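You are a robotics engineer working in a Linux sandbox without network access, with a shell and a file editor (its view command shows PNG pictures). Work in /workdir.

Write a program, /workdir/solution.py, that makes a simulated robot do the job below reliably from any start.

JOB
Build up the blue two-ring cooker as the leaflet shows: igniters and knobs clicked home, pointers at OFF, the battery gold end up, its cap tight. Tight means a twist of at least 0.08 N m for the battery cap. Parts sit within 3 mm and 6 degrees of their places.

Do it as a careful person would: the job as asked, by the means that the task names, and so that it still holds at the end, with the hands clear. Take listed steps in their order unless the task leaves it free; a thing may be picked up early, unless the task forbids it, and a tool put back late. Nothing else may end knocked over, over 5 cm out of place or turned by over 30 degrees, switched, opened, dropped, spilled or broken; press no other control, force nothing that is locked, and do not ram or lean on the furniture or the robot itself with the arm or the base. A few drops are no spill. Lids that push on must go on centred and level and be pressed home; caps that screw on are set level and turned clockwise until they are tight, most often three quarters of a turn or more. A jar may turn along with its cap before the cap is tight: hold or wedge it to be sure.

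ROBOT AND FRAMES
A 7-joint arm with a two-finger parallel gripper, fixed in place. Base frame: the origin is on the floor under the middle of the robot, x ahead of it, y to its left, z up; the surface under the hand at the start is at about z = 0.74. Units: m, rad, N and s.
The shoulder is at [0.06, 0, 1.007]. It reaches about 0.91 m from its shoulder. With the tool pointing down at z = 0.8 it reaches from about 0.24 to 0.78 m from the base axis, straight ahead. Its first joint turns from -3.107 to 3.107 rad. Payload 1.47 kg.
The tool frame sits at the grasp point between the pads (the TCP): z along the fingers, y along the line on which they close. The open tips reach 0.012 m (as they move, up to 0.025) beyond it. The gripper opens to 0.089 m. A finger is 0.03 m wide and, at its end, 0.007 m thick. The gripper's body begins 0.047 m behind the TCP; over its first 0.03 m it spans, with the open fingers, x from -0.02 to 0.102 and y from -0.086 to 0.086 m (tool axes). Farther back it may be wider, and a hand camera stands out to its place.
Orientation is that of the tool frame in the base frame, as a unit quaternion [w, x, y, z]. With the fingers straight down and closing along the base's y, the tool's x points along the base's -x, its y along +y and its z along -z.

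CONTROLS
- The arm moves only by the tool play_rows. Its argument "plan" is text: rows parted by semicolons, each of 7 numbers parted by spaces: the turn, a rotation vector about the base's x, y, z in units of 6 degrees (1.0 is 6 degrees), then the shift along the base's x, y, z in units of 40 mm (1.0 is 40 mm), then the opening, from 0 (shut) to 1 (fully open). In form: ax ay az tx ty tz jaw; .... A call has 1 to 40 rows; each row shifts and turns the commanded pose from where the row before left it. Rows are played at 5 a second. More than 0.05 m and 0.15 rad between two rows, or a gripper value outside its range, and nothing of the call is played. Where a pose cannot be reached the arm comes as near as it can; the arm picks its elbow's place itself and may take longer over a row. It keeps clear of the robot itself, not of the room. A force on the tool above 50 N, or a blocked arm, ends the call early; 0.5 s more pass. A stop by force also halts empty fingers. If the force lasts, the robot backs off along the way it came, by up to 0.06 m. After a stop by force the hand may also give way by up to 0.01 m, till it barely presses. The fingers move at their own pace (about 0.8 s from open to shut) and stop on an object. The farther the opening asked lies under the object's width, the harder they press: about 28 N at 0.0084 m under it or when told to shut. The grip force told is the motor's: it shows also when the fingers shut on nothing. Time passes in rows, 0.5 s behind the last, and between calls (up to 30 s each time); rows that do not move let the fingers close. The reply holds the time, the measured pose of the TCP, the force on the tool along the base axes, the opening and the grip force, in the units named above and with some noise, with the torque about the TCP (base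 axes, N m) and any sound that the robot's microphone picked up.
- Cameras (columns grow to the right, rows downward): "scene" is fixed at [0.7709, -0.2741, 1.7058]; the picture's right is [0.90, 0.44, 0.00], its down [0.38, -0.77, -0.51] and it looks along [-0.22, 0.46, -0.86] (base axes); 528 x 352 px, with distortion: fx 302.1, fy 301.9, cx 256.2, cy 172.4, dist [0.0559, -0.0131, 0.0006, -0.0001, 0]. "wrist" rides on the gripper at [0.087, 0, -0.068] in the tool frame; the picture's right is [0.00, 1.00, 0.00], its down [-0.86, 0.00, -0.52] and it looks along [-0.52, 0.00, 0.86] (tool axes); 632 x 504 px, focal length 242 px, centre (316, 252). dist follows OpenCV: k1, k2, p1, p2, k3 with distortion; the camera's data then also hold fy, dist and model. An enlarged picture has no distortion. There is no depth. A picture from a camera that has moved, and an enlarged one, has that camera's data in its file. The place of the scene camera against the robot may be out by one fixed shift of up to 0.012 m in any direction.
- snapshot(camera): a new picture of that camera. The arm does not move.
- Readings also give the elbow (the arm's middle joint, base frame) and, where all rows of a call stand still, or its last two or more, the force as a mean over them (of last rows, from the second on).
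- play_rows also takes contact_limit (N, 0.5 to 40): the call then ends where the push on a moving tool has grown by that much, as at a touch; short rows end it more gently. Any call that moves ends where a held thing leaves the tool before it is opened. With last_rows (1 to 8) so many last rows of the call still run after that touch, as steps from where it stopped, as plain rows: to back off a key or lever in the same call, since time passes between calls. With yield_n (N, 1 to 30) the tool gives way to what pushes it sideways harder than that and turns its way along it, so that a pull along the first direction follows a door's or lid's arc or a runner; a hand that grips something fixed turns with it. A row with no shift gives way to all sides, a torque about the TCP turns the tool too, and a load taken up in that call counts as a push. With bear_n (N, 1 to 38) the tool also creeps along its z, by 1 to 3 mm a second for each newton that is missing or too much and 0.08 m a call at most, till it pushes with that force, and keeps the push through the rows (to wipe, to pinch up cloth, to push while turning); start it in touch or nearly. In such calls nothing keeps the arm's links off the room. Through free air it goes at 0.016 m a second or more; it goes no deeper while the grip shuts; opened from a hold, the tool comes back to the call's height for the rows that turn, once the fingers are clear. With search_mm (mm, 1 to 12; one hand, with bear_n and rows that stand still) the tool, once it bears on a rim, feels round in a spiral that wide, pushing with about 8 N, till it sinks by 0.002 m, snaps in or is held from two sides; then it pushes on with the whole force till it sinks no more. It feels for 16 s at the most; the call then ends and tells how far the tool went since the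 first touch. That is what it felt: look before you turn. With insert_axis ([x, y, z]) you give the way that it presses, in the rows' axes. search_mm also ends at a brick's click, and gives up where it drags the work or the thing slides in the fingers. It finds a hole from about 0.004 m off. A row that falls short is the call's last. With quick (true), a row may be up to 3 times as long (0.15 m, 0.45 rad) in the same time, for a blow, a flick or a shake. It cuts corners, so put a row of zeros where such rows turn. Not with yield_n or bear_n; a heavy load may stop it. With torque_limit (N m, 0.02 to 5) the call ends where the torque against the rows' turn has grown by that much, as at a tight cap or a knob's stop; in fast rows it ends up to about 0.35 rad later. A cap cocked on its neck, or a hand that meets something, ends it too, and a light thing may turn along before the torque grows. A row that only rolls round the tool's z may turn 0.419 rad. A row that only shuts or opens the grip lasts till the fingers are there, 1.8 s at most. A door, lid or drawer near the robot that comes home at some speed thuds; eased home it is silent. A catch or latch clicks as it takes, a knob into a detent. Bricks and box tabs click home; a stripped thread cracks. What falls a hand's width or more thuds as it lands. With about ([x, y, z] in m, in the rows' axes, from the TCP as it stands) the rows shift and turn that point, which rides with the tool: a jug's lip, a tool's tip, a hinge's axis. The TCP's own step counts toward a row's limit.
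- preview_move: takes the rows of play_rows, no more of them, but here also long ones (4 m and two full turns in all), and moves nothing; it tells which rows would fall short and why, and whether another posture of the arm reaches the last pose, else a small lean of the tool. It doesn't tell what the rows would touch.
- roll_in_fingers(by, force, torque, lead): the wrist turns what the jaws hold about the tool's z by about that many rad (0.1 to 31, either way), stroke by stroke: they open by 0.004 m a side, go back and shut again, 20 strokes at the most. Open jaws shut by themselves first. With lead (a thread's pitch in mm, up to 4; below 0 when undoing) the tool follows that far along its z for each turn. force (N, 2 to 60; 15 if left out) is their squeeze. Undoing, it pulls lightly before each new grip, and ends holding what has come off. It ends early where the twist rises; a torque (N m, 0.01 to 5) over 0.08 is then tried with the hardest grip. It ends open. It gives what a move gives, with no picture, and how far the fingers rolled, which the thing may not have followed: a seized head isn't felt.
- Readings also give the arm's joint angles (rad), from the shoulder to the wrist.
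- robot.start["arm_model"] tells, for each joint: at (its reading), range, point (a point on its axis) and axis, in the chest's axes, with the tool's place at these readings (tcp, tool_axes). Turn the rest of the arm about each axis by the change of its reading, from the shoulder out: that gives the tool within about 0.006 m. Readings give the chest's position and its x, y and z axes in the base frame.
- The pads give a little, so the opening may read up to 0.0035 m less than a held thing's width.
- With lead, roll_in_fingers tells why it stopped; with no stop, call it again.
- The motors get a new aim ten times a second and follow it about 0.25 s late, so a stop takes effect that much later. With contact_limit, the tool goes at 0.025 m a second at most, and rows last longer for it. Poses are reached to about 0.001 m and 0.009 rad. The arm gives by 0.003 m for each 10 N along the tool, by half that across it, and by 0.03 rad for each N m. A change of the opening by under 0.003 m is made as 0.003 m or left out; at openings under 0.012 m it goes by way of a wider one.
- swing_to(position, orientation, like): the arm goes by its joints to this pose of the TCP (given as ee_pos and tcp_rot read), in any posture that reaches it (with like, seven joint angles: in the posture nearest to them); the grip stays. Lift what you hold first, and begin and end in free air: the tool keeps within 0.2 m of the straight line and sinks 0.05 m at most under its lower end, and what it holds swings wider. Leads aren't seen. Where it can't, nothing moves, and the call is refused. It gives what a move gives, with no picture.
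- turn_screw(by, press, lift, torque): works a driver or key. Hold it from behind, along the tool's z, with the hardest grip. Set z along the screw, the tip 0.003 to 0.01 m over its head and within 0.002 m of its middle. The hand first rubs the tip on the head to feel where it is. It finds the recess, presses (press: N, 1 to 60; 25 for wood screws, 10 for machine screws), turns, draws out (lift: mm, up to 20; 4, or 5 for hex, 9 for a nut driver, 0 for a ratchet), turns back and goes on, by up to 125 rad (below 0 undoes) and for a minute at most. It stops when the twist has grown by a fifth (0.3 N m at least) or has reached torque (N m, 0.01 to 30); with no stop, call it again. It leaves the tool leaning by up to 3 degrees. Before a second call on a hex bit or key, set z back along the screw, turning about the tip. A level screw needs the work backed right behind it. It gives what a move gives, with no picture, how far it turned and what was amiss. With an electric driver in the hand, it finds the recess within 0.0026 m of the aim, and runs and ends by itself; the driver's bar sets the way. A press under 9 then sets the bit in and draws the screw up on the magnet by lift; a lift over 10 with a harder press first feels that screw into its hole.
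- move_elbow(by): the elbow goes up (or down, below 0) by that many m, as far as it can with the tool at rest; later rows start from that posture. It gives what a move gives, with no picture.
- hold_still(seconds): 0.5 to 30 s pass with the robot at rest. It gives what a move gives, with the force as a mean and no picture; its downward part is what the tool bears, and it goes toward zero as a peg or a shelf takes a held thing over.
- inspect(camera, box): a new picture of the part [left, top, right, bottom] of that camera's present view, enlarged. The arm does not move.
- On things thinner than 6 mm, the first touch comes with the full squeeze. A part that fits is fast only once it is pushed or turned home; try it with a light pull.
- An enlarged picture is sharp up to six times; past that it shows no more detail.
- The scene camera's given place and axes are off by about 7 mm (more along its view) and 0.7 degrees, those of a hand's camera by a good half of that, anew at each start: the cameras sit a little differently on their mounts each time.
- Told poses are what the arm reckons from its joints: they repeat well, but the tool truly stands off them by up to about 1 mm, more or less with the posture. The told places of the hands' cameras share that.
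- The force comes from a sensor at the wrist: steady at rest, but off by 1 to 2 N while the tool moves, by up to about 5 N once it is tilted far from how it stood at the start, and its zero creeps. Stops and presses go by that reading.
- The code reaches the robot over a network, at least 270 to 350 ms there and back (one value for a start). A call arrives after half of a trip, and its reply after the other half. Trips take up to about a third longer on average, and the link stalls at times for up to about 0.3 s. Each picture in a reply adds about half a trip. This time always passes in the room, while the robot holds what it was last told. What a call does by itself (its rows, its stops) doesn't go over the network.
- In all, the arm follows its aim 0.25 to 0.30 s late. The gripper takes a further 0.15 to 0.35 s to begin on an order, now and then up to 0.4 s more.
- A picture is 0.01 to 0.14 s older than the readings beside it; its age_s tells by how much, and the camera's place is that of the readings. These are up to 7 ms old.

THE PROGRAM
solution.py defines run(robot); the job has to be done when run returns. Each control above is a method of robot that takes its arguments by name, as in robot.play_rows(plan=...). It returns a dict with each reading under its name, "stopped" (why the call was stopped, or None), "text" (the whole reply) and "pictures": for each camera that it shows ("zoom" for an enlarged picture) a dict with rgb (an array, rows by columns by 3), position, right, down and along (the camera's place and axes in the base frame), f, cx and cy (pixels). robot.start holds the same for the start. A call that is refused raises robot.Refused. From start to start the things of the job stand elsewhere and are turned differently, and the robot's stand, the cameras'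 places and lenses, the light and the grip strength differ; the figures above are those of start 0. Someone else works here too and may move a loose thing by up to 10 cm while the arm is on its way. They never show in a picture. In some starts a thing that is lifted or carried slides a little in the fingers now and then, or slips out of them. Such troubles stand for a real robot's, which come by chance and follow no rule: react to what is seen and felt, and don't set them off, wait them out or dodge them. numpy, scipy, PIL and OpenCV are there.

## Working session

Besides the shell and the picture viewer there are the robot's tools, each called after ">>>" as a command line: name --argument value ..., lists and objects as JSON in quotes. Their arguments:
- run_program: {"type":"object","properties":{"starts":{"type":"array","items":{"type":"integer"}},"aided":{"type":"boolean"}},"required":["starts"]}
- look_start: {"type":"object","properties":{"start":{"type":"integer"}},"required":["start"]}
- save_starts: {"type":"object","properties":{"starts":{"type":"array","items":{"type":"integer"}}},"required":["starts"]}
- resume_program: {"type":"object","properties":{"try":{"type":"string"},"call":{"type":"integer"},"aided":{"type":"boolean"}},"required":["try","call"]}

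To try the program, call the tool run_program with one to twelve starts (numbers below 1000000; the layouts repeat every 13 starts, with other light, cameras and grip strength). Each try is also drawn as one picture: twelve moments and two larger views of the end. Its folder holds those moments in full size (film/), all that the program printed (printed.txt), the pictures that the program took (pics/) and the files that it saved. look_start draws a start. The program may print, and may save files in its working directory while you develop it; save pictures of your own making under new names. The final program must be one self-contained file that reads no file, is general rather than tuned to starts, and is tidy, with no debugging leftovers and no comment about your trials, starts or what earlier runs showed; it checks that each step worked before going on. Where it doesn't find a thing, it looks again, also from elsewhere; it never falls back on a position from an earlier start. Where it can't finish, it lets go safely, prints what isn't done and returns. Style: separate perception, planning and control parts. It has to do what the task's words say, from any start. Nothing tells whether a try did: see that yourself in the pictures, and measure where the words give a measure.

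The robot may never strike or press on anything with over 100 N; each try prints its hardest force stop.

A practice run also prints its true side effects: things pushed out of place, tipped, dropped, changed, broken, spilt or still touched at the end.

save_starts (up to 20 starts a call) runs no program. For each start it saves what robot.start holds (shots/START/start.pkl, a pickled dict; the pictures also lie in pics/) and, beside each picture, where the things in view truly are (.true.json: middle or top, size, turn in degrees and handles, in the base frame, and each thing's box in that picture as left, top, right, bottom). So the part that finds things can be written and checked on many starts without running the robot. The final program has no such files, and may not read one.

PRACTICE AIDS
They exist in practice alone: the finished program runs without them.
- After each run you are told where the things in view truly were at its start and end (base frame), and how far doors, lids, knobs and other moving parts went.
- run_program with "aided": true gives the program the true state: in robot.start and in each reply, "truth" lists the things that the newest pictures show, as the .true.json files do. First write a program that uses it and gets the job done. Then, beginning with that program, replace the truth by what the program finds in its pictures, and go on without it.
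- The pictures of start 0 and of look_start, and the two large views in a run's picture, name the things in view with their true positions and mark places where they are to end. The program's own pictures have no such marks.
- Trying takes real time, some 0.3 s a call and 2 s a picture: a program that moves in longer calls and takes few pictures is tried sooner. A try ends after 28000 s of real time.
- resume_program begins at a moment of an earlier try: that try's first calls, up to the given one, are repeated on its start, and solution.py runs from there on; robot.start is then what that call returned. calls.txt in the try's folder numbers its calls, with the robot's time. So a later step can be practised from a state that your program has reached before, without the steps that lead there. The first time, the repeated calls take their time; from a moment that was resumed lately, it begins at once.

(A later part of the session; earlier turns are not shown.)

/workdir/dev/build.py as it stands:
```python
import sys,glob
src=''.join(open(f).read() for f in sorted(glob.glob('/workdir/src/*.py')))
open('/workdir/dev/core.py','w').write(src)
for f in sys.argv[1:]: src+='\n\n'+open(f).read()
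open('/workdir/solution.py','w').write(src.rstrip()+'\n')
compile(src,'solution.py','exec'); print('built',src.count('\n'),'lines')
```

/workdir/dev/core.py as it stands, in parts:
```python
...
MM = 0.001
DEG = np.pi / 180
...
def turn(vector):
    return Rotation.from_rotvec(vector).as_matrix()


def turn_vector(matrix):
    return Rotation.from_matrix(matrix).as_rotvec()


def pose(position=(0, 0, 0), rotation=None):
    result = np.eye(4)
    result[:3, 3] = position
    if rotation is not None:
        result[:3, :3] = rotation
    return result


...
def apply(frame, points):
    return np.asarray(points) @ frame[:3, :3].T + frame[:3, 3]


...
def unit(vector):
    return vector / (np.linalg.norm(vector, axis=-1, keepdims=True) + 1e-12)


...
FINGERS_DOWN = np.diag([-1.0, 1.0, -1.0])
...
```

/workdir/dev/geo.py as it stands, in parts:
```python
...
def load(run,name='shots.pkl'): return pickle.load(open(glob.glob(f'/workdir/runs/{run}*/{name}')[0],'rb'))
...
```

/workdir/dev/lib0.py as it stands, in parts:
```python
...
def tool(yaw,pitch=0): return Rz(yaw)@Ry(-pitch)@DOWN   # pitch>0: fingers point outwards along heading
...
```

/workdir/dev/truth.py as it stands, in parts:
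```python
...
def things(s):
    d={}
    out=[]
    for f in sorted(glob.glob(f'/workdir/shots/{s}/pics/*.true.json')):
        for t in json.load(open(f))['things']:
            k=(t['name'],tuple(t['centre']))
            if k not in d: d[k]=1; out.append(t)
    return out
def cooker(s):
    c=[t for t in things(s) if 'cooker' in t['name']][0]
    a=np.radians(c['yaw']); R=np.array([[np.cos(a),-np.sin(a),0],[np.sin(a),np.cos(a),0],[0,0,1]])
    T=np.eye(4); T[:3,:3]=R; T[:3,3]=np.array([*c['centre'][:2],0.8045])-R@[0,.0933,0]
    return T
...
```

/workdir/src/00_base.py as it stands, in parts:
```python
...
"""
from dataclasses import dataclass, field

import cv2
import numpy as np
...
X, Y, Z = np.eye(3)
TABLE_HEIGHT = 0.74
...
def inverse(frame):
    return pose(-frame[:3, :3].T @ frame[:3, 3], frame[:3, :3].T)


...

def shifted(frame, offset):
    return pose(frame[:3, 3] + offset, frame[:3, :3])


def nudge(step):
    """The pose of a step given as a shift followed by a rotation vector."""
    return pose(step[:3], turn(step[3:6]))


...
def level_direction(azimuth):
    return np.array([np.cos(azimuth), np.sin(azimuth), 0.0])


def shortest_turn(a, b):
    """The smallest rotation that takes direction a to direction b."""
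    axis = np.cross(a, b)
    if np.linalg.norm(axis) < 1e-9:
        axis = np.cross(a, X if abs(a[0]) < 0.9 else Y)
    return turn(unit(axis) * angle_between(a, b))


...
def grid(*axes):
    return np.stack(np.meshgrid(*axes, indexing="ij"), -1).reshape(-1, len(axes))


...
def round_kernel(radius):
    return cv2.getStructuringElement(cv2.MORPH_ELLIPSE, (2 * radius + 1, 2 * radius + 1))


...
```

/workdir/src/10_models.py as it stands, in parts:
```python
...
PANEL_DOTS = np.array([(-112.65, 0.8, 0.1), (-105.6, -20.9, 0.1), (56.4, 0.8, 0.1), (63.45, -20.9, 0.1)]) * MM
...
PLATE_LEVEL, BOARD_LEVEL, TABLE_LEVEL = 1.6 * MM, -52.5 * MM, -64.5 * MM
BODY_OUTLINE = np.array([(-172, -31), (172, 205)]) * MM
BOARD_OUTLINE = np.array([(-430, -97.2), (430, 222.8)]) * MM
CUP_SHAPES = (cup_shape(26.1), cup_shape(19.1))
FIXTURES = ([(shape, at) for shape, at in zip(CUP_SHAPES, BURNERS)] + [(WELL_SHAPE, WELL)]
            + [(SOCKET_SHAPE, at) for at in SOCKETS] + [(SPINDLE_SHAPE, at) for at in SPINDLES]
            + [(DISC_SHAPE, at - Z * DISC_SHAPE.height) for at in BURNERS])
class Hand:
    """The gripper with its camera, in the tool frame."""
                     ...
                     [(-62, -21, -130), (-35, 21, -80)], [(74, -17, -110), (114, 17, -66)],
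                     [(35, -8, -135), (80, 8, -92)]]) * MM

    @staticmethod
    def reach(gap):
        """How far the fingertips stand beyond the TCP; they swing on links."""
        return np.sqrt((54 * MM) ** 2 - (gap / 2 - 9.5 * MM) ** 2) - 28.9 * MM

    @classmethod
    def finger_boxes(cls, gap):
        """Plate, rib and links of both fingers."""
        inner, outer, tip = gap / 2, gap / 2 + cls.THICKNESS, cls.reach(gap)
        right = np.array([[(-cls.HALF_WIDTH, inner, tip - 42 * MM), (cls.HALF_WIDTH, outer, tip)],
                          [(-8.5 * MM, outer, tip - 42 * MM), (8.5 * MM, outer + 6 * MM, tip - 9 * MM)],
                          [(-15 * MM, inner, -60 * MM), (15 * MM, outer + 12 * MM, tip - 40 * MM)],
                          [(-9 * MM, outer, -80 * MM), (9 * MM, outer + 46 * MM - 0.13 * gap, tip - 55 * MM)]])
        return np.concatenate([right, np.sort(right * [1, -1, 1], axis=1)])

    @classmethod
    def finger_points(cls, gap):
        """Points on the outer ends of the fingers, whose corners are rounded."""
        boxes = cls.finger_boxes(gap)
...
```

```bash
cd /workdir; for s in 2 3 4 5 6 7 8 9 10 11 12; do echo $s $(ls shots/$s/pics); done; python3 - <<'E'
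import sys; sys.path.insert(0,'dev')
from truth import *
for s in (2,3): print([(t['name'],t['centre']) for t in things(s)])
E
```

```text
2 000_scene.json 000_scene.png 000_scene.true.json 000_wrist.json 000_wrist.png 000_wrist.true.json
3 000_scene.json 000_scene.png 000_scene.true.json 000_wrist.json 000_wrist.png 000_wrist.true.json
4 000_scene.json 000_scene.png 000_scene.true.json 000_wrist.json 000_wrist.png 000_wrist.true.json
5 000_scene.json 000_scene.png 000_scene.true.json 000_wrist.json 000_wrist.png 000_wrist.true.json
6 000_scene.json 000_scene.png 000_scene.true.json 000_wrist.json 000_wrist.png 000_wrist.true.json
7 000_scene.json 000_scene.png 000_scene.true.json 000_wrist.json 000_wrist.png 000_wrist.true.json
8 000_scene.json 000_scene.png 000_scene.true.json 000_wrist.json 000_wrist.png 000_wrist.true.json
9 000_scene.json 000_scene.png 000_scene.true.json 000_wrist.json 000_wrist.png 000_wrist.true.json
10 000_scene.json 000_scene.png 000_scene.true.json 000_wrist.json 000_wrist.png 000_wrist.true.json
11 000_scene.json 000_scene.png 000_scene.true.json 000_wrist.json 000_wrist.png 000_wrist.true.json
12 000_scene.json 000_scene.png 000_scene.true.json 000_wrist.json 000_wrist.png 000_wrist.true.json
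[('mixing tube', [0.211, 0.443, 0.763]), ('large burner crown', [0.15, 0.534, 0.757]), ('large burner cap', [0.292, 0.462, 0.759]), ('round pan support', [0.387, 0.63, 0.779]), ('mixing tube', [0.725, -0.081, 0.763]), ('small burner crown', [0.744, 0.055, 0.761]), ('small burner cap', [0.679, 0.013, 0.759]), ('round pan support', [0.844, 0.124, 0.779]), ('igniter battery', [0.429, 0.231, 0.777]), ('spark igniter', [0.267, 0.318, 0.744]), ('control knob', [0.33, 0.286, 0.763]), ('spark igniter', [0.571, 0.013, 0.744]), ('control knob', [0.513, 0.074, 0.758]), ('battery cap', [0.462, 0.189, 0.766])]
[('mixing tube', [0.095, 0.421, 0.748]), ('large burner crown', [0.369, 0.399, 0.761]), ('large burner cap', [0.272, 0.343, 0.759]), ('round pan support', [0.289, 0.553, 0.778]), ('mixing tube', [0.772, -0.182, 0.748]), ('small burner crown', [0.595, -0.134, 0.761]), ('small burner cap', [0.629, -0.023, 0.759]), ('round pan support', [0.813, 0.007, 0.779]), ('igniter battery', [0.392, 0.121, 0.777]), ('spark igniter', [0.217, 0.224, 0.744]), ('control knob', [0.306, 0.14, 0.759]), ('spark igniter', [0.546, -0.034, 0.756]), ('control knob', [0.465, -0.004, 0.763]), ('battery cap', [0.419, 0.082, 0.766]), ('two-ring cooker body', [0.52, 0.209, 0.786]), ('birch plywood board', [0.499, 0.187, 0.753])]
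```

```bash
cd /workdir; python3 - <<'E'
import re
s=open('dev/truth.py').read()
s=s.replace("    c=[t for t in things(s) if 'cooker' in t['name']][0]\n","    c=([t for t in things(s) if 'cooker' in t['name']]+[dict(centre=[0.563,0.316],yaw=-45)])[0]\n")
open('dev/truth.py','w').write(s)
E
python3 dev/truth.py
```

```text
0 origin [0.49  0.179] yaw -45 base in cooker [-0.18 -0.43]
    bc(66,-89,26)t0 kn(-203,-107,19)t41 kn(144,-107,19)t41 ba(-98,-60,37)t0 CA(-290,10,19)t0 CR(-400,-9,21)t0 tu(454,42,8)t90 su(-370,223,37)t8 su(310,140,39)t0 ca(290,10,19)t0 cr(369,-62,21)t0 ig(-233,-15,16)t90 ig(262,-94,16)t90
1 origin [0.454 0.214] yaw -45 base in cooker [-0.13 -0.43]
    bc(71,-134,14)t90 kn(-187,-93,23)t0 kn(129,-107,19)t36 ba(-98,-61,37)t0 CA(-289,11,19)t0 CR(-383,-53,21)t0 tu(-205,156,23)t0 tu(400,-51,23)t0 su(-419,163,38)t9 su(329,213,39)t0 ca(240,-19,19)t0 cr(404,-109,15)t35 ig(-261,-52,16)t90 ig(196,-105,4)t90
2 origin [0.497 0.25 ] yaw -45 base in cooker [-0.13 -0.49]
    bc(18,-68,26)t0 kn(-144,-93,23)t0 kn(136,-113,18)t34 ba(-35,-62,37)t0 CA(-295,5,19)t0 CR(-446,-45,17)t24 tu(-339,-66,23)t0 tu(395,-73,23)t0 su(-346,191,39)t0 su(334,156,39)t0 ca(296,-39,19)t0 cr(313,37,21)t0 ig(-211,-115,4)t90 ig(220,-115,4)t90
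3 origin [0.454 0.143] yaw -45 base in cooker [-0.18 -0.38]
    bc(18,-68,26)t0 kn(-103,-107,19)t37 kn(112,-96,23)t0 ba(-28,-59,37)t0 CA(-270,13,19)t0 CR(-241,121,21)t0 tu(-450,-57,8)t90 tu(455,-5,8)t90 su(-407,173,38)t8 su(350,158,39)t0 ca(241,6,19)t0 cr(296,-96,21)t0 ig(-225,-110,4)t90 ig(190,-60,16)t90
4 origin [0.454 0.285] yaw -45 base in cooker [-0.08 -0.48]
    bc(86,-66,26)t0 kn(-144,-72,23)t0 kn(158,-85,23)t0 ba(-59,-72,37)t0 CA(-245,-0,19)t0 CR(-374,-93,21)t0 tu(-279,81,23)t0 tu(409,58,23)t0 su(-437,74,39)t9 su(319,182,39)t0 ca(260,-5,19)t0 cr(342,-75,21)t0 ig(-199,-57,16)t90 ig(193,-26,16)t90
5 origin [0.454 0.285] yaw -45 base in cooker [-0.08 -0.48]
    bc(13,-131,14)t90 kn(-180,-79,23)t0 kn(107,-110,18)t30 ba(-60,-128,7)t90 CA(-269,14,19)t0 CR(-408,-71,21)t0 tu(-402,12,23)t0 tu(3,-52,23)t0 su(-366,188,39)t0 su(368,190,39)t0 ca(322,25,19)t0 cr(424,-4,21)t0 ig(-208,-18,16)t90 ig(247,-111,4)t90
6 origin [0.497 0.25 ] yaw -45 base in cooker [-0.13 -0.49]
    bc(129,-408,26)t0 kn(6,-279,23)t0 kn(190,-468,23)t0 ba(5,-363,7)t90 CA(-59,-102,19)t0 CR(-167,-51,21)t0 tu(-76,-251,11)t0 tu(349,-615,23)t0 su(6,23,39)t0 su(517,-445,39)t0 ca(367,-480,19)t0 cr(402,-675,15)t36 ig(-92,-160,16)t90 ig(310,-516,16)t90
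7 origin [0.497 0.25 ] yaw -45 base in cooker [-0.13 -0.49]
    bc(153,-100,26)t0 kn(-124,-30,23)t0 kn(230,-101,23)t0 ba(-28,-74,37)t0 CA(-194,5,19)t0 CR(-273,-96,21)t0 tu(-207,66,23)t0 tu(144,-59,23)t0 su(-345,89,38)t9 su(504,125,39)t0 ca(343,18,19)t0 cr(520,-67,21)t0 ig(-168,-62,16)t90 ig(297,-122,4)t90
8 origin [0.497 0.25 ] yaw -45 base in cooker [-0.13 -0.49]
    bc(118,-192,26)t0 kn(-168,-190,23)t0 kn(181,-214,18)t34 ba(-35,-182,37)t0 CA(-295,-95,19)t0 CR(-427,-151,21)t0 tu(-112,-226,8)t90 tu(194,-21,23)t0 su(-375,46,39)t0 su(405,29,39)t0 ca(254,-84,19)t0 cr(355,-188,21)t0 ig(-227,-238,5)t90 ig(223,-140,16)t90
9 origin [0.454 0.214] yaw -45 base in cooker [-0.13 -0.43]
    bc(60,-73,26)t0 kn(-104,-67,23)t0 kn(157,-67,23)t0 ba(-59,-72,37)t0 CA(-247,13,19)t0 CR(-347,42,21)t0 tu(-337,-68,23)t0 tu(291,-116,8)t90 su(-374,213,37)t8 su(264,116,39)t0 ca(250,-19,19)t0 cr(371,-91,21)t0 ig(-188,-112,4)t90 ig(209,-70,16)t90
10 origin [ 0.373 -0.17 ] yaw -90 base in cooker [-0.17 -0.31]
    bc(41,-90,26)t0 kn(-145,-73,23)t0 kn(137,-112,17)t26 ba(-89,-55,37)t0 CA(-253,10,19)t0 CR(-385,-39,21)t0 tu(-375,-110,11)t0 tu(223,-87,23)t0 su(-308,148,39)t0 su(281,137,39)t0 ca(332,-31,19)t0 cr(441,115,15)t35 ig(-192,-93,16)t90 ig(284,-120,5)t90
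11 origin [ 0.423 -0.17 ] yaw -90 base in cooker [-0.17 -0.36]
    bc(60,-73,26)t0 kn(-169,-89,23)t0 kn(193,-84,23)t0 ba(-18,-90,37)t0 CA(-290,10,19)t0 CR(-392,-111,16)t23 tu(-235,129,23)t0 tu(338,68,23)t0 su(-368,177,39)t0 su(374,214,37)t8 ca(335,6,19)t0 cr(441,69,15)t36 ig(-202,-47,16)t90 ig(247,-26,16)t90
12 origin [0.525 0.214] yaw -45 base in cooker [-0.18 -0.48]
    bc(90,-73,26)t0 kn(-182,-83,23)t0 kn(192,-108,18)t33 ba(-95,-89,37)t0 CA(-290,10,19)t0 CR(-317,-78,21)t0 tu(-202,7,23)t0 tu(163,-60,23)t0 su(-351,174,39)t0 su(345,184,39)t0 ca(324,-25,19)t0 cr(407,-4,21)t0 ig(-245,-64,16)t90 ig(269,-118,4)t90
```

```bash
cd /workdir; cat > src/15_kinematics.py <<'E'
class Kinematics:
    """The arm as a chain of turning joints. Its methods take many postures or poses at once."""

    JOINT_MARGIN = 0.12

    def __init__(self, start):
        model = start["arm_model"]
        chest = pose(start["chest position"], np.transpose(start["chest axes"]))
        self.rest = np.array(model["at"])
        self.low, self.high = np.transpose(model["range"]) + [[self.JOINT_MARGIN], [-self.JOINT_MARGIN]]
        self.points = apply(chest, model["point"])
        self.axes = unit(np.array(model["axis"]) @ chest[:3, :3].T)
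        self.tool = chest @ pose(model["tcp"], turn(turn_vector(np.transpose(model["tool_axes"]))))
        self.shoulder = self.points[0]
        self._twists = np.zeros((7, 4, 4))
        self._twists[:, :3, :3] = np.cross(np.eye(3), self.axes[:, None])
        self._twists[:, :3, 3] = np.cross(self.points, self.axes)

    def forward(self, joints):
        """The tool's poses, and a point and the direction of each joint's axis."""
        angles = (joints - self.rest)[:, :, None, None]
        links = np.eye(4) + np.sin(angles) * self._twists + (1 - np.cos(angles)) * (self._twists @ self._twists)
        for index in range(1, 7):
            links[:, index] = links[:, index - 1] @ links[:, index]
        points = (links[..., :3, :3] @ self.points[..., None])[..., 0] + links[..., :3, 3]
        return links[:, -1] @ self.tool, points, (links[..., :3, :3] @ self.axes[..., None])[..., 0]

    def solve(self, tools, seeds=None):
        """Postures with the elbow up for the tool's poses, and whether each reaches its pose."""
        joints = self._seeds(tools) if seeds is None else np.tile(seeds, (len(tools) // len(np.atleast_2d(seeds)), 1))
        for step in range(26):
            reached, points, axes = self.forward(joints)
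            twist = turn_vector(tools[:, :3, :3] @ reached[:, :3, :3].transpose(0, 2, 1))
            error = np.c_[tools[:, :3, 3] - reached[:, :3, 3], 0.3 * twist]
            slopes = np.concatenate([np.cross(axes, reached[:, None, :3, 3] - points), 0.3 * axes], 2)
            drift = -joints * [0, 0, 0.3, 0, 0.08, 0, 0] * (step < 18)
            wanted = error - np.einsum("nj,njk->nk", drift, slopes)
            damped = slopes.transpose(0, 2, 1) @ slopes + 3e-4 * np.eye(6)
            change = drift + (slopes @ np.linalg.solve(damped, wanted[..., None]))[..., 0]
            joints = joints + change / np.maximum(1, abs(change).max(1, keepdims=True) / 0.5)
            joints[:, 6] = (joints[:, 6] + np.pi) % (2 * np.pi) - np.pi
            joints[:, :6] = np.clip(joints[:, :6], self.low[:6], self.high[:6])
        return joints, (np.linalg.norm(error, axis=1) < 0.5 * MM) & (abs(joints[:, 6]) < self.high[6])

    def _seeds(self, tools):
        wrists = tools[:, :3, 3] - 0.25 * tools[:, :3, 2] - self.shoulder
        joints = np.tile([0, 0.3, 0, 1.5, 0, 1.2, 0], (len(tools), 1))
        joints[:, 0] = np.arctan2(wrists[:, 1], wrists[:, 0])
        relative = self.forward(joints)[0][:, :3, :3].transpose(0, 2, 1) @ tools[:, :3, :3]
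        roll = np.arctan2(relative[:, 1, 0] - relative[:, 0, 1], relative[:, 0, 0] + relative[:, 1, 1])
        joints[:, 6] = roll * np.sign(self.axes[6] @ self.tool[:3, 2])
        return joints

    @staticmethod
    def strain(joints):
        """How awkward postures are: stretched, leaning back, with a straight or twisted wrist, or near a stop."""
        excess = [abs(joints[:, 2]) - 0.5, -0.45 - joints[:, 1], joints[:, 3] - 2.45, 0.45 - joints[:, 3],
                  abs(joints[:, 4]) - 1.3, 0.45 - abs(joints[:, 5]), joints[:, 5] - 2.5, abs(joints[:, 6]) - 2.6]
        return 2 * np.maximum(0, excess).sum(0)


E
python3 dev/build.py && python3 - <<'E'
import sys,time,pickle; sys.path.insert(0,'/workdir/dev')
from core import *
np.set_printoptions(precision=3,suppress=True,linewidth=150)
s=pickle.load(open('/workdir/shots/0/start.pkl','rb'))
k=Kinematics(s)
print(k.forward(np.array([s['joint angles']]))[0][0])
rng=np.random.default_rng(0)
for r in (0.18,0.25,0.35,0.5,0.65,0.75,0.85,0.9):
  row=[]
  for pitch,side in ((-55,0),(-35,0),(0,0),(35,0),(55,0),(0,35),(0,55)):
    T=np.array([pose([0.06+r,0,0.78],turn(X*side*DEG)@turn(-Y*pitch*DEG)@turn(Z*np.pi)@FINGERS_DOWN@turn(Z*0.3))])
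    q,ok=k.solve(T)
    row.append(f"{'ok' if ok[0] else '--'} s{k.strain(q)[0]:.1f} q2{q[0,1]:+.1f} q5{q[0,4]:+.1f} q6{q[0,5]:+.1f}")
  print(r,' | '.join(row))
T=np.array([pose([0.5,0,0.78],turn(rng.normal(size=3)*0.4)@turn(Z*rng.uniform(-3,3))@FINGERS_DOWN) for _ in range(300)])
t=time.time(); q,ok=k.solve(T); print(time.time()-t,ok.mean())
for i in range(13):
    s=pickle.load(open(f'/workdir/shots/{i}/start.pkl','rb')); print(i,s['chest position'],s['ee_pos'],s['joint angles'])
E
```

```text
built 353 lines
[[-1.     0.001  0.     0.387]
 [ 0.001  1.     0.002  0.063]
 [-0.     0.002 -1.     1.062]
 [ 0.     0.     0.     1.   ]]
0.18 ok s0.0 q2+0.3 q5-0.0 q6+1.3 | ok s0.6 q2-0.0 q5-0.0 q6+1.1 | -- s2.3 q2-1.0 q5-0.0 q6+0.8 | -- s4.1 q2-1.9 q5-0.0 q6+1.7 | -- s7.0 q2-1.9 q5+0.9 q6+3.0 | -- s1.2 q2-0.3 q5+0.7 q6+0.9 | ok s0.8 q2+0.1 q5+0.7 q6+1.1
0.25 ok s0.0 q2+0.5 q5-0.0 q6+1.5 | ok s0.1 q2+0.2 q5-0.0 q6+1.1 | ok s1.1 q2-0.3 q5-0.0 q6+0.5 | -- s4.1 q2-1.9 q5-0.0 q6+1.3 | -- s4.1 q2-1.9 q5+0.0 q6+1.2 | ok s0.8 q2-0.1 q5+0.8 q6+0.8 | ok s0.4 q2+0.2 q5+0.8 q6+1.1
0.35 ok s0.0 q2+0.7 q5-0.0 q6+1.7 | ok s0.0 q2+0.4 q5-0.0 q6+1.2 | ok s0.5 q2+0.0 q5-0.0 q6+0.5 | -- s1.2 q2+0.2 q5+0.0 q6-0.7 | -- s1.1 q2+0.8 q5+0.0 q6-1.5 | ok s0.1 q2+0.2 q5+0.8 q6+0.8 | ok s0.0 q2+0.4 q5+0.9 q6+1.2
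0.5 -- s0.3 q2+1.5 q5+0.0 q6+2.3 | ok s0.0 q2+0.9 q5-0.0 q6+1.6 | ok s0.0 q2+0.4 q5-0.0 q6+0.6 | ok s0.3 q2+0.4 q5+0.0 q6-0.4 | ok s0.3 q2+0.6 q5+0.0 q6-1.1 | ok s0.0 q2+0.5 q5+0.7 q6+0.9 | ok s0.0 q2+0.7 q5+0.9 q6+1.2
0.65 -- s0.0 q2+1.3 q5+0.0 q6+2.1 | -- s0.0 q2+1.3 q5+0.0 q6+1.9 | ok s0.0 q2+0.8 q5-0.0 q6+0.9 | ok s0.6 q2+0.7 q5-0.0 q6-0.1 | ok s0.0 q2+0.8 q5+0.0 q6-0.7 | ok s0.0 q2+1.0 q5+0.5 q6+1.1 | ok s0.0 q2+1.1 q5+0.8 q6+1.4
0.75 -- s0.0 q2+1.3 q5+0.0 q6+2.1 | -- s0.0 q2+1.3 q5+0.0 q6+1.8 | -- s0.0 q2+1.2 q5+0.0 q6+1.2 | ok s0.7 q2+0.9 q5-0.0 q6+0.1 | ok s0.0 q2+1.0 q5+0.0 q6-0.5 | -- s0.0 q2+1.2 q5+0.3 q6+1.3 | -- s0.1 q2+1.3 q5+0.4 q6+1.3
0.85 -- s0.0 q2+1.3 q5+0.0 q6+2.0 | -- s0.0 q2+1.3 q5+0.0 q6+1.7 | -- s0.0 q2+1.3 q5+0.0 q6+1.2 | -- s0.1 q2+1.5 q5-0.0 q6+0.6 | ok s0.7 q2+1.3 q5+0.0 q6-0.1 | -- s0.0 q2+1.3 q5+0.2 q6+1.3 | -- s0.0 q2+1.4 q5+0.3 q6+1.3
0.9 -- s0.0 q2+1.3 q5+0.0 q6+1.9 | -- s0.0 q2+1.3 q5+0.0 q6+1.7 | -- s0.0 q2+1.3 q5+0.0 q6+1.2 | -- s0.8 q2+1.7 q5+0.0 q6+0.8 | -- s0.7 q2+1.5 q5+0.0 q6+0.1 | -- s0.0 q2+1.3 q5+0.2 q6+1.2 | -- s0.0 q2+1.4 q5+0.3 q6+1.3
0.027938365936279297 0.9466666666666667
0 [0.0001, -0.0, 1.0071] [0.3864, 0.0625, 1.0618] [1.363, -0.833, -0.778, 2.199, -0.545, 1.6, -2.382]
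1 [0.0001, -0.0, 1.0069] [0.4694, 0.214, 1.1033] [0.466, -0.049, 0.016, 1.707, 0.0, 1.485, -2.662]
2 [-0.0001, 0.0001, 1.007] [0.4485, -0.0887, 1.1101] [-0.716, -0.288, 0.408, 1.899, 0.113, 1.508, 2.812]
3 [-0.0002, 0.0001, 1.007] [0.4038, 0.2999, 1.0617] [0.712, -0.079, 0.005, 1.857, 0.0, 1.363, -2.424]
4 [-0.0, -0.0001, 1.0069] [0.2043, 0.3219, 1.0332] [1.159, -0.429, -0.009, 2.267, -0.003, 1.304, -1.99]
5 [-0.0, 0.0, 1.0069] [0.3834, 0.0798, 1.0883] [1.414, -0.798, -0.749, 2.119, -0.511, 1.655, -2.351]
6 [0.0001, -0.0001, 1.007] [0.347, 0.3063, 1.1143] [0.77, -0.188, 0.044, 1.822, 0.007, 1.506, -2.33]
7 [0.0, -0.0001, 1.007] [0.41, -0.0937, 1.0456] [-1.529, -0.787, 0.895, 2.162, 0.585, 1.543, 2.318]
8 [0.0, -0.0001, 1.0071] [0.4672, -0.1358, 1.0628] [-0.897, -0.199, 0.518, 1.948, 0.099, 1.368, 2.735]
9 [0.0001, 0.0001, 1.007] [0.4709, -0.0399, 1.014] [1.374, -0.74, -1.126, 2.087, -0.658, 1.457, -2.679]
10 [0.0001, 0.0, 1.0071] [0.4712, 0.0163, 1.0321] [1.489, -0.712, -1.093, 2.051, -0.623, 1.487, -2.566]
11 [-0.0, 0.0, 1.0071] [0.2344, -0.3011, 1.1052] [-1.045, -0.429, 0.0, 2.061, 0.0, 1.511, 2.096]
12 [0.0002, -0.0, 1.007] [0.4447, 0.1274, 1.021] [1.368, -0.424, -0.894, 2.129, -0.339, 1.304, -2.529]
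```

```bash
cd /workdir; cat > src/20_cameras.py <<'E'
# ======================================================================================
# Perception: pictures, the cooker's place and the camera's mount
# ======================================================================================

class View:
    """A picture with the pose of its camera; `correction` is the error of the camera's mount."""

    def __init__(self, picture, correction=None):
        self.rgb = picture["rgb"]
        self.focal, self.centre = picture["f"], np.array([picture["cx"], picture["cy"]]) - 0.5
        if picture.get("dist") is not None:
            lens = np.array([[self.focal, 0, self.centre[0]], [0, self.focal, self.centre[1]], [0, 0, 1]])
            self.rgb = cv2.undistort(self.rgb, lens, np.array(picture["dist"], float))
        axes = np.transpose([picture["right"], picture["down"], picture["along"]])
        self.told = pose(picture["position"], turn(turn_vector(axes)))
        self.camera = self.told if correction is None else self.told @ correction
        self.size = np.array(self.rgb.shape[1::-1])

    @property
    def eye(self):
        return self.camera[:3, 3]

    def project(self, points):
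        seen = (points - self.eye) @ self.camera[:3, :3]
        return self.focal * seen[..., :2] / np.maximum(seen[..., 2:], 0.01) + self.centre

    def rays(self, pixels):
        slopes = (np.asarray(pixels) - self.centre) / self.focal
        return np.concatenate([slopes, np.ones_like(slopes[..., :1])], -1) @ self.camera[:3, :3].T

    def on_level(self, pixels, height):
        rays = self.rays(pixels)
        return self.eye + rays * (height - self.eye[2]) / np.minimum(rays[..., 2:], -1e-3)

    def pixel_size(self, point):
        return (point - self.eye) @ self.camera[:3, 2] / self.focal

    def holds(self, pixels, border=2):
        return ((pixels >= border) & (pixels < self.size - 1 - border)).all(-1)


def blue_mask(rgb):
    red, green, blue = rgb.astype(np.float32).transpose(2, 0, 1)
    return (blue > 1.45 * red + 12) & (blue > 1.12 * green)


def blue_spot(view):
    """Where the largest blue patch of a picture lies at the cooker's height, or None."""
    mask = cv2.morphologyEx(blue_mask(view.rgb).astype(np.uint8), cv2.MORPH_OPEN, np.ones((3, 3)))
    count, labels = cv2.connectedComponents(mask)
    best, best_size = None, 60
    for label in range(1, count):
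        points = view.on_level(np.argwhere(labels == label)[:, ::-1], TABLE_HEIGHT - TABLE_LEVEL)
        spot = np.median(points, axis=0)
        if len(points) > best_size and 0.2 < np.hypot(*spot[:2]) < 1.0:
            best, best_size = spot, len(points)
    return best


def white_dots(view, height):
    """The pixels of round white spots on blue, and their diameters if they lie at that height."""
    red = view.rgb[..., 0].astype(np.float32)
    reach = int(np.clip(9 * MM / view.pixel_size(view.on_level(view.size / 2, height)), 4, 60))
    window = np.ones((2 * reach + 1, 2 * reach + 1), np.uint8)
    contrast = red - cv2.morphologyEx(cv2.GaussianBlur(red, (0, 0), 1), cv2.MORPH_OPEN, window)
    mask = (contrast > np.maximum(20, 0.5 * cv2.dilate(contrast, np.ones((7, 7))))).astype(np.uint8)
    bluish = view.rgb[..., 2] > 1.15 * red
    pixels, diameters = [], []
    for contour in cv2.findContours(mask, cv2.RETR_LIST, cv2.CHAIN_APPROX_NONE)[0]:
        rim = contour[:, 0].astype(float)
        if len(rim) < 10 or not view.holds(rim, 6).all():
            continue
        on_panel = view.on_level(rim, height)
        radii = np.linalg.norm(on_panel - on_panel.mean(0), axis=1)
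        diameter = 2 * radii.mean() + view.pixel_size(on_panel[0])
        if not 3.5 * MM < diameter < 12 * MM or radii.std() > 0.13 * radii.mean():
            continue
        inside = cv2.drawContours(np.zeros_like(mask), [contour], -1, 1, -1)
        near = cv2.dilate(inside, round_kernel(2)) > 0
        ring = (cv2.dilate(inside, round_kernel(5)) > 0) & ~near
        if mask[inside > 0].mean() < 0.95 or bluish[ring].mean() < 0.7:
            continue
        dark, light = np.median(red[ring]), np.median(red[inside > 0])
        weights = np.clip(2 * (red[near] - dark) / max(light - dark, 1) - 0.5, 0, 1)
        pixels.append(np.average(np.argwhere(near)[:, ::-1], axis=0, weights=weights + 1e-9))
        diameters.append(diameter)
    return np.reshape(pixels, (-1, 2)), np.array(diameters)


def cooker_from_dots(view):
    """The cooker's rough pose from the two large and two small dots on its panel, or None."""
    height = TABLE_HEIGHT - TABLE_LEVEL
    pixels, diameters = white_dots(view, height)
    points = view.on_level(pixels, height)
    span = PANEL_DOTS[2] - PANEL_DOTS[0]
    best, best_error = None, 5 * MM
    for left, right in grid(*[np.flatnonzero(diameters > 7 * MM)] * 2):
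        scale = np.linalg.norm(points[right] - points[left]) / np.linalg.norm(span)
        if abs(scale - 1) > 0.12:
            continue
        rotation = shortest_turn(span, points[right] - points[left])
        expected = points[left] + scale * (PANEL_DOTS - PANEL_DOTS[0]) @ rotation.T
        error = np.linalg.norm(expected[:, None] - points, axis=2).min(1).max()
        if error < best_error and rotation[2, 2] > 0:
            first_dot = view.eye + (points[left] - view.eye) / scale
            best, best_error = pose(first_dot - rotation @ PANEL_DOTS[0], rotation), error
    return best


def sighted_dots(view, cooker, tolerance):
    """The panel's dots that a picture shows near their expected places, as (told camera, dot, ray) triples."""
    pixels, diameters = white_dots(view, cooker[2, 3])
    points = view.on_level(pixels, cooker[2, 3])
    sightings = []
    for index, dot in enumerate(PANEL_DOTS):
        misses = np.linalg.norm(points - apply(cooker, dot), axis=1) + ((diameters > 7 * MM) == index % 2)
        if len(misses) and misses.min() < tolerance:
            sightings.append((view.told, dot, np.append((pixels[misses.argmin()] - view.centre) / view.focal, 1)))
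    return sightings


def adjust_cooker(sightings, cooker, correction, mount_spread):
    """Fits the cooker's pose and the mount's error to the sightings; also gives how far each one is missed."""
    cameras, dots, rays = (np.array(column) for column in zip(*sightings))

    def unpack(values):
        return shifted(cooker @ pose(rotation=turn(Z * values[3])), values[:3]), correction @ nudge(values[4:])

    def misses(values):
        frame, error = unpack(values)
        true = cameras @ error
        seen = np.einsum("ni,nij->nj", apply(frame, dots) - true[:, :3, 3], true[:, :3, :3])
        return seen[:, :2] - rays[:, :2] * seen[:, 2:]

    def residuals(values):
        return np.r_[misses(values).ravel() / (0.15 * MM), values[4:7] / mount_spread, values[7:] / (2 * mount_spread)]

    fit = least_squares(residuals, np.zeros(10), loss="soft_l1", f_scale=2, x_scale=MM)
    return *unpack(fit.x), np.linalg.norm(misses(fit.x), axis=1)


E
cat > src/30_space.py <<'E'
# ======================================================================================
# Planning: free space, ways through it and places to look from
# ======================================================================================

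class Terrain:
    """A map of the heights of all that stands on the table, drawn in the cooker's frame."""

    CORNER = np.array([-0.8, -0.5])
    CELLS = (1600, 1100)

    def __init__(self, cooker, things=()):
        self.to_cooker = inverse(cooker)
        self.heights = np.full(self.CELLS, TABLE_LEVEL, np.float32)
        for outline, level in ((BOARD_OUTLINE, BOARD_LEVEL), (BODY_OUTLINE, PLATE_LEVEL),
                               (LEAFLET_OUTLINE, LEAFLET_LEVEL)):
            rows, columns = self._cells(outline)
            self.heights[rows[0]:rows[1] + 1, columns[0]:columns[1] + 1] = level
        clouds = [shape.cloud + at for shape, at in FIXTURES]
        points = np.vstack(clouds + [apply(self.to_cooker @ frame, shape.cloud) for shape, frame in things])
        np.maximum.at(self.heights, self._cells(points), points[:, 2].astype(np.float32))
        self._widened = {0: self.heights}

    def _cells(self, points):
        cells = np.clip(((points[..., :2] - self.CORNER) / MM + 0.5).astype(int), 0, np.array(self.CELLS) - 1)
        return cells[..., 0], cells[..., 1]

    def clearance(self, points, spread=0):
        """How high the points stand over all that lies within `spread` millimetres of them."""
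        if spread not in self._widened:
            kernel = round_kernel(spread) if spread < 8 else np.ones((2 * spread + 1, 2 * spread + 1), np.uint8)
            self._widened[spread] = cv2.dilate(self.heights, kernel)
        points = apply(self.to_cooker, points)
        return points[..., 2] - self._widened[spread][self._cells(points)]

    def room(self, tools, points, spread):
        """The least clearance of points that ride on the tool, for each of the tool's poses."""
        return self.clearance(carried(tools, points), spread).min(1)

    def hides(self, eyes, point):
        """Whether something stands between each of the eyes and the point."""
        sight = point + unit(eyes - point)[:, None] * np.arange(4 * MM, 0.15, 2 * MM)[:, None]
        return (self.clearance(sight, 2) < 0).any(1)


class Space:
    """Tells where the arm can go, and by which way."""

    COLUMN_RADIUS = 0.115
    LINK_RADIUS = 0.06
    TRAVEL_ROOM = 0.02

    def __init__(self, kinematics, terrain):
        self.kinematics, self.terrain = kinematics, terrain

    def postures(self, tools, gap=Hand.OPEN):
        """A posture for each pose and its cost, which is infinite where the arm can't go or would hit something."""
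        joints, reached = self.kinematics.solve(tools)
        points = self.kinematics.forward(joints)[1]
        links = np.stack([points[:, 5], (2 * points[:, 5] + points[:, 3]) / 3, carried(tools, -0.24 * Z[None])[:, 0]], 1)
        reached &= self.terrain.clearance(links, 55).min(1) > self.LINK_RADIUS
        hand = carried(tools, Hand.body_points(gap)[::7]) - self.kinematics.shoulder
        reached &= np.hypot(hand[..., 0], hand[..., 1]).min(1) > self.COLUMN_RADIUS
        reached &= joints[:, 1] > -0.75
        return joints, np.where(reached, self.kinematics.strain(joints), np.inf)

    def way(self, start, joints, goal, goal_joints, riders):
        """Poses from start to goal that turn the wrist the right way round and lift the riders over the terrain."""
        count = int(max(np.linalg.norm(goal[:3, 3] - start[:3, 3]) / 0.03, abs(goal_joints - joints).max() / 0.1)) + 2
        path = self.kinematics.forward(np.linspace(joints, goal_joints, count))[0]
        line = np.linspace(start[:3, 3], goal[:3, 3], count)
        outward = (line - self.kinematics.shoulder) * [1, 1, 0]
        radii = np.linalg.norm(outward, axis=1)
        least = np.minimum(np.linspace(radii[0], radii[-1], count), 0.45)
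        path[:, :3, 3] = line + unit(outward) * np.maximum(0, least - radii)[:, None]
        path[0], path[-1] = start, goal
        lift = np.maximum(0, self.TRAVEL_ROOM - self.terrain.room(path, riders, 20))
        lift = np.max([lift, np.r_[lift[1:], 0], np.r_[0, lift[:-1]]], axis=0)
        heights = path[:, 2, 3] + lift
        path[:, 2, 3] = np.minimum(np.maximum.accumulate(heights), np.maximum.accumulate(heights[::-1])[::-1])
        return [*path, goal]

    def lookouts(self, point, distance, mount, joints, wish):
        """Poses and postures that have the point in the free part of the picture, best first.

        `wish` gives a cost for each of the directions from the point to the camera.
        """
        directions = np.array([np.cos(rise) * level_direction(azimuth) + np.sin(rise) * Z
                               for rise, count in ((88, 1), (75, 8), (62, 12), (50, 16), (38, 16))
                               for azimuth in around(count) for rise in [rise * DEG]])
        costs = wish(directions) + 3.0 * self.terrain.hides(point + distance * directions, point)
        aim = mount[:3, :3] @ unit(np.array([0, -0.3, 1]))
        tools, tool_costs = [], []
        for index in np.argsort(costs)[:28]:
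            upright = shortest_turn(-Z, -directions[index]) @ FINGERS_DOWN @ shortest_turn(aim, Z)
            for rotation in turn(np.outer(around(10), directions[index])) @ upright:
                tools.append(pose(point + distance * directions[index] - rotation @ mount[:3, 3], rotation))
                tool_costs.append(costs[index])
        tools = np.array(tools)
        postures, strain = self.postures(tools)
        free = self.terrain.room(tools, Hand.outer_points(Hand.OPEN), 20) > self.TRAVEL_ROOM
        total = np.where(free, strain + tool_costs + 0.06 * abs(postures - joints).sum(1), np.inf)
        return [(tools[index], postures[index]) for index in np.argsort(total)[:12] if np.isfinite(total[index])]


E
cat > src/40_control.py <<'E'
# ======================================================================================
# Control
# ======================================================================================

class Arm:
    """Moves the tool along poses, works the gripper and takes pictures."""

    ROW_SHIFT, ROW_TURN, ROWS_PER_CALL = 0.04, 6 * DEG, 40

    def __init__(self, robot):
        self.robot = robot
        self.jaw = 1.0
        self._read(robot.start)
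        self.told_mount = inverse(self.tool) @ View(robot.start["pictures"]["wrist"]).told
        self.lens = View(robot.start["pictures"]["wrist"])
        self.correction = np.eye(4)

    @property
    def mount(self):
        return self.told_mount @ self.correction

    def _read(self, reply):
        self.reply = reply
        self.tool = pose(reply["ee_pos"], Rotation.from_quat(np.roll(reply["tcp_rot"], -1)).as_matrix())
        self.joints = np.array(reply["joint angles"])
        self.force = np.array(reply["ft_force"])
        self.gap = reply["finger_gap"]
        return reply

    def _rows(self, path, stride):
        rows, last = [], self.tool
        for frame in path:
            shift, twist = frame[:3, 3] - last[:3, 3], turn_vector(frame[:3, :3] @ last[:3, :3].T)
            count = int(max(np.linalg.norm(shift) / stride, np.linalg.norm(twist) / 0.13)) + 1
            if np.linalg.norm(shift) + np.linalg.norm(twist) > 1e-5:
                rows += [np.r_[twist / self.ROW_TURN, shift / self.ROW_SHIFT] / count] * count
            last = frame
        return rows

    def _plan(self, rows):
        return "; ".join(" ".join(f"{value:.5f}" for value in (*row, self.jaw)) for row in rows)

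    def follow(self, path, stride=0.04, rest=0, **options):
        """Plays the poses, then `rest` rows that stand still; gives why it was stopped, or None."""
        rows = self._rows(path, stride) + [np.zeros(6)] * rest
        for first in range(0, len(rows), self.ROWS_PER_CALL):
            reply = self._read(self.robot.play_rows(plan=self._plan(rows[first:first + self.ROWS_PER_CALL]), **options))
            if reply["stopped"]:
                return reply["stopped"]
        return None

    def can_follow(self, path):
        """Asks the robot whether it would reach every pose."""
        step = len(path) // self.ROWS_PER_CALL + 1
        frames = [self.tool, *path[::-1][::step][::-1]]
        rows = [np.r_[turn_vector(b[:3, :3] @ a[:3, :3].T) / self.ROW_TURN, (b[:3, 3] - a[:3, 3]) / self.ROW_SHIFT]
                for a, b in zip(frames, frames[1:])]
        try:
            return "every row is in reach" in self.robot.preview_move(plan=self._plan(rows))["text"]
        except self.robot.Refused:
            return False

    def swing(self, goal, joints):
        """Goes to the pose by the joints; False where the robot finds no way."""
        quaternion = np.roll(Rotation.from_matrix(goal[:3, :3]).as_quat(), 1)
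        try:
            self._read(self.robot.swing_to(position=goal[:3, 3].tolist(), orientation=quaternion.tolist(),
                                           like=joints.tolist()))
        except self.robot.Refused:
            return False
        return True

    def miss(self, goal):
        """How far the tool is from a pose, with a degree counted as a millimetre."""
        twist = turn_vector(goal[:3, :3] @ self.tool[:3, :3].T)
        return max(np.linalg.norm(goal[:3, 3] - self.tool[:3, 3]), np.linalg.norm(twist) / DEG * MM)

    def snapshot(self, camera):
        picture = self.robot.snapshot(camera=camera)["pictures"][camera]
        return View(picture, self.correction if camera == "wrist" else None)

    def close_up(self, point, width):
        """An enlarged picture from the hand's camera that is about that wide at the point."""
        self.lens.camera = self.tool @ self.mount
        half = np.clip(width / 2 / self.lens.pixel_size(point) / self.lens.size[0], 1 / 12, 1 / 2) * self.lens.size
        middle = np.clip(self.lens.project(point), half, self.lens.size - half)
        box = [int(round(value)) for value in (*(middle - half), *(middle + half))]
        return View(self.robot.inspect(camera="wrist", box=box)["pictures"]["zoom"], self.correction)


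E
python3 - <<'E'
s=open('/workdir/src/00_base.py').read()
s=s.replace('''def shifted(frame, offset):''','''def carried(frames, points):
    """The points as each of many frames places them."""
    return points @ frames[:, :3, :3].transpose(0, 2, 1) + frames[:, None, :3, 3]


def shifted(frame, offset):''')
s=s.replace("from dataclasses import dataclass, field\n","from dataclasses import dataclass, field\nfrom functools import lru_cache\n")
open('/workdir/src/00_base.py','w').write(s)
s=open('/workdir/src/10_models.py').read()
s=s.replace('''CUP_SHAPES = ''','''LEAFLET_OUTLINE, LEAFLET_LEVEL = np.array([(-280, 285), (260, 590)]) * MM, 225 * MM
CUP_SHAPES = ''')
s=s.replace('''    @classmethod
    def finger_points(''','''    @classmethod
    @lru_cache(maxsize=64)
    def finger_points(''')
s=s.replace('''    @classmethod
    def body_points(''','''    @classmethod
    @lru_cache(maxsize=64)
    def body_points(''')
s=s.replace('''    @classmethod
    def hides(''','''    @classmethod
    def outer_points(cls, gap):
        return np.vstack([cls.finger_points(gap)[::5], cls.body_points(gap)[::2]])

    @classmethod
    def hides(''')
open('/workdir/src/10_models.py','w').write(s)
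E
python3 dev/build.py; python3 - <<'E'
import sys,time,pickle; sys.path.insert(0,'/workdir/dev')
from core import *
from truth import things
np.set_printoptions(precision=3,suppress=True,linewidth=150)
for i in range(13):
    s=pickle.load(open(f'/workdir/shots/{i}/start.pkl','rb'))
    print(i,[blue_spot(View(s['pictures'][c])) for c in ('scene','wrist')],[(t['name'][:8],t['centre'],t['yaw']) for t in things(i) if 'cooker' in t['name'] or 'leaf' in t['name']])
    c=cooker_from_dots(View(s['pictures']['wrist'])); print('    ',None if c is None else c[:3,3])
E
```

```text
built 701 lines
0 [array([0.535, 0.147, 0.804]), array([0.495, 0.19 , 0.804])] [('two-ring', [0.556, 0.245, 0.786], -45.0)]
     None
1 [array([0.478, 0.185, 0.804]), array([0.521, 0.156, 0.804])] [('two-ring', [0.52, 0.28, 0.786], -45.0)]
     None
2 [array([0.49 , 0.305, 0.804]), array([0.483, 0.267, 0.804])] []
     None
3 [array([0.493, 0.099, 0.804]), array([0.472, 0.168, 0.804])] [('two-ring', [0.52, 0.209, 0.786], -45.0)]
     None
4 [array([0.499, 0.257, 0.804]), array([0.427, 0.308, 0.804])] [('two-ring', [0.52, 0.351, 0.786], -45.0)]
     None
5 [array([0.492, 0.251, 0.804]), array([0.42 , 0.316, 0.804])] [('two-ring', [0.52, 0.351, 0.786], -45.0)]
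     None
6 [array([ 0.373, -0.034,  0.804]), array([ 0.382, -0.038,  0.804])] []
     None
7 [array([0.671, 0.081, 0.804]), array([0.508, 0.217, 0.804])] []
     None
8 [array([0.468, 0.225, 0.804]), array([0.442, 0.15 , 0.804])] []
     None
9 [array([0.44 , 0.236, 0.804]), array([0.464, 0.208, 0.804])] [('two-ring', [0.52, 0.28, 0.786], -45.0)]
     None
10 [array([ 0.388, -0.227,  0.804]), array([ 0.373, -0.162,  0.804])] [('two-ring', [0.466, -0.17, 0.786], -90.0)]
     [ 0.371 -0.17   0.804]
11 [array([ 0.45 , -0.18 ,  0.804]), array([ 0.423, -0.175,  0.804])] [('two-ring', [0.516, -0.17, 0.786], -90.0)]
     None
12 [array([0.507, 0.239, 0.804]), array([0.468, 0.275, 0.804])] [('two-ring', [0.591, 0.28, 0.786], -45.0)]
     None
```

```bash
cd /workdir; df -h . | tail -1; ls runs/005_start1 | head -20; ls runs/005_start1/pics | head -8; head -12 runs/005_start1/calls.txt | cut -c1-200; cat runs/005_start1/pics/003_zoom.json; du -sh runs/005_start1/pics
```

```text
/dev/vda        252G  1.7G   80G   2% /
calls.txt
film
film.png
pics
printed.txt
shots.pkl
solution.py
000_scene.json
000_scene.png
000_wrist.json
000_wrist.png
004_zoom.json
004_zoom.png
005_zoom.json
005_zoom.png
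1 4.0 s swing_to
2 5.7 s play_rows
3 6.1 s inspect
4 6.7 s inspect
5 8.3 s play_rows
6 11.2 s swing_to
7 12.7 s play_rows
8 13.1 s inspect
9 13.6 s inspect
10 15.2 s play_rows
11 19.6 s swing_to
12 21.1 s play_rows
20M	runs/005_start1/picscat: runs/005_start1/pics/003_zoom.json: No such file or directory
```

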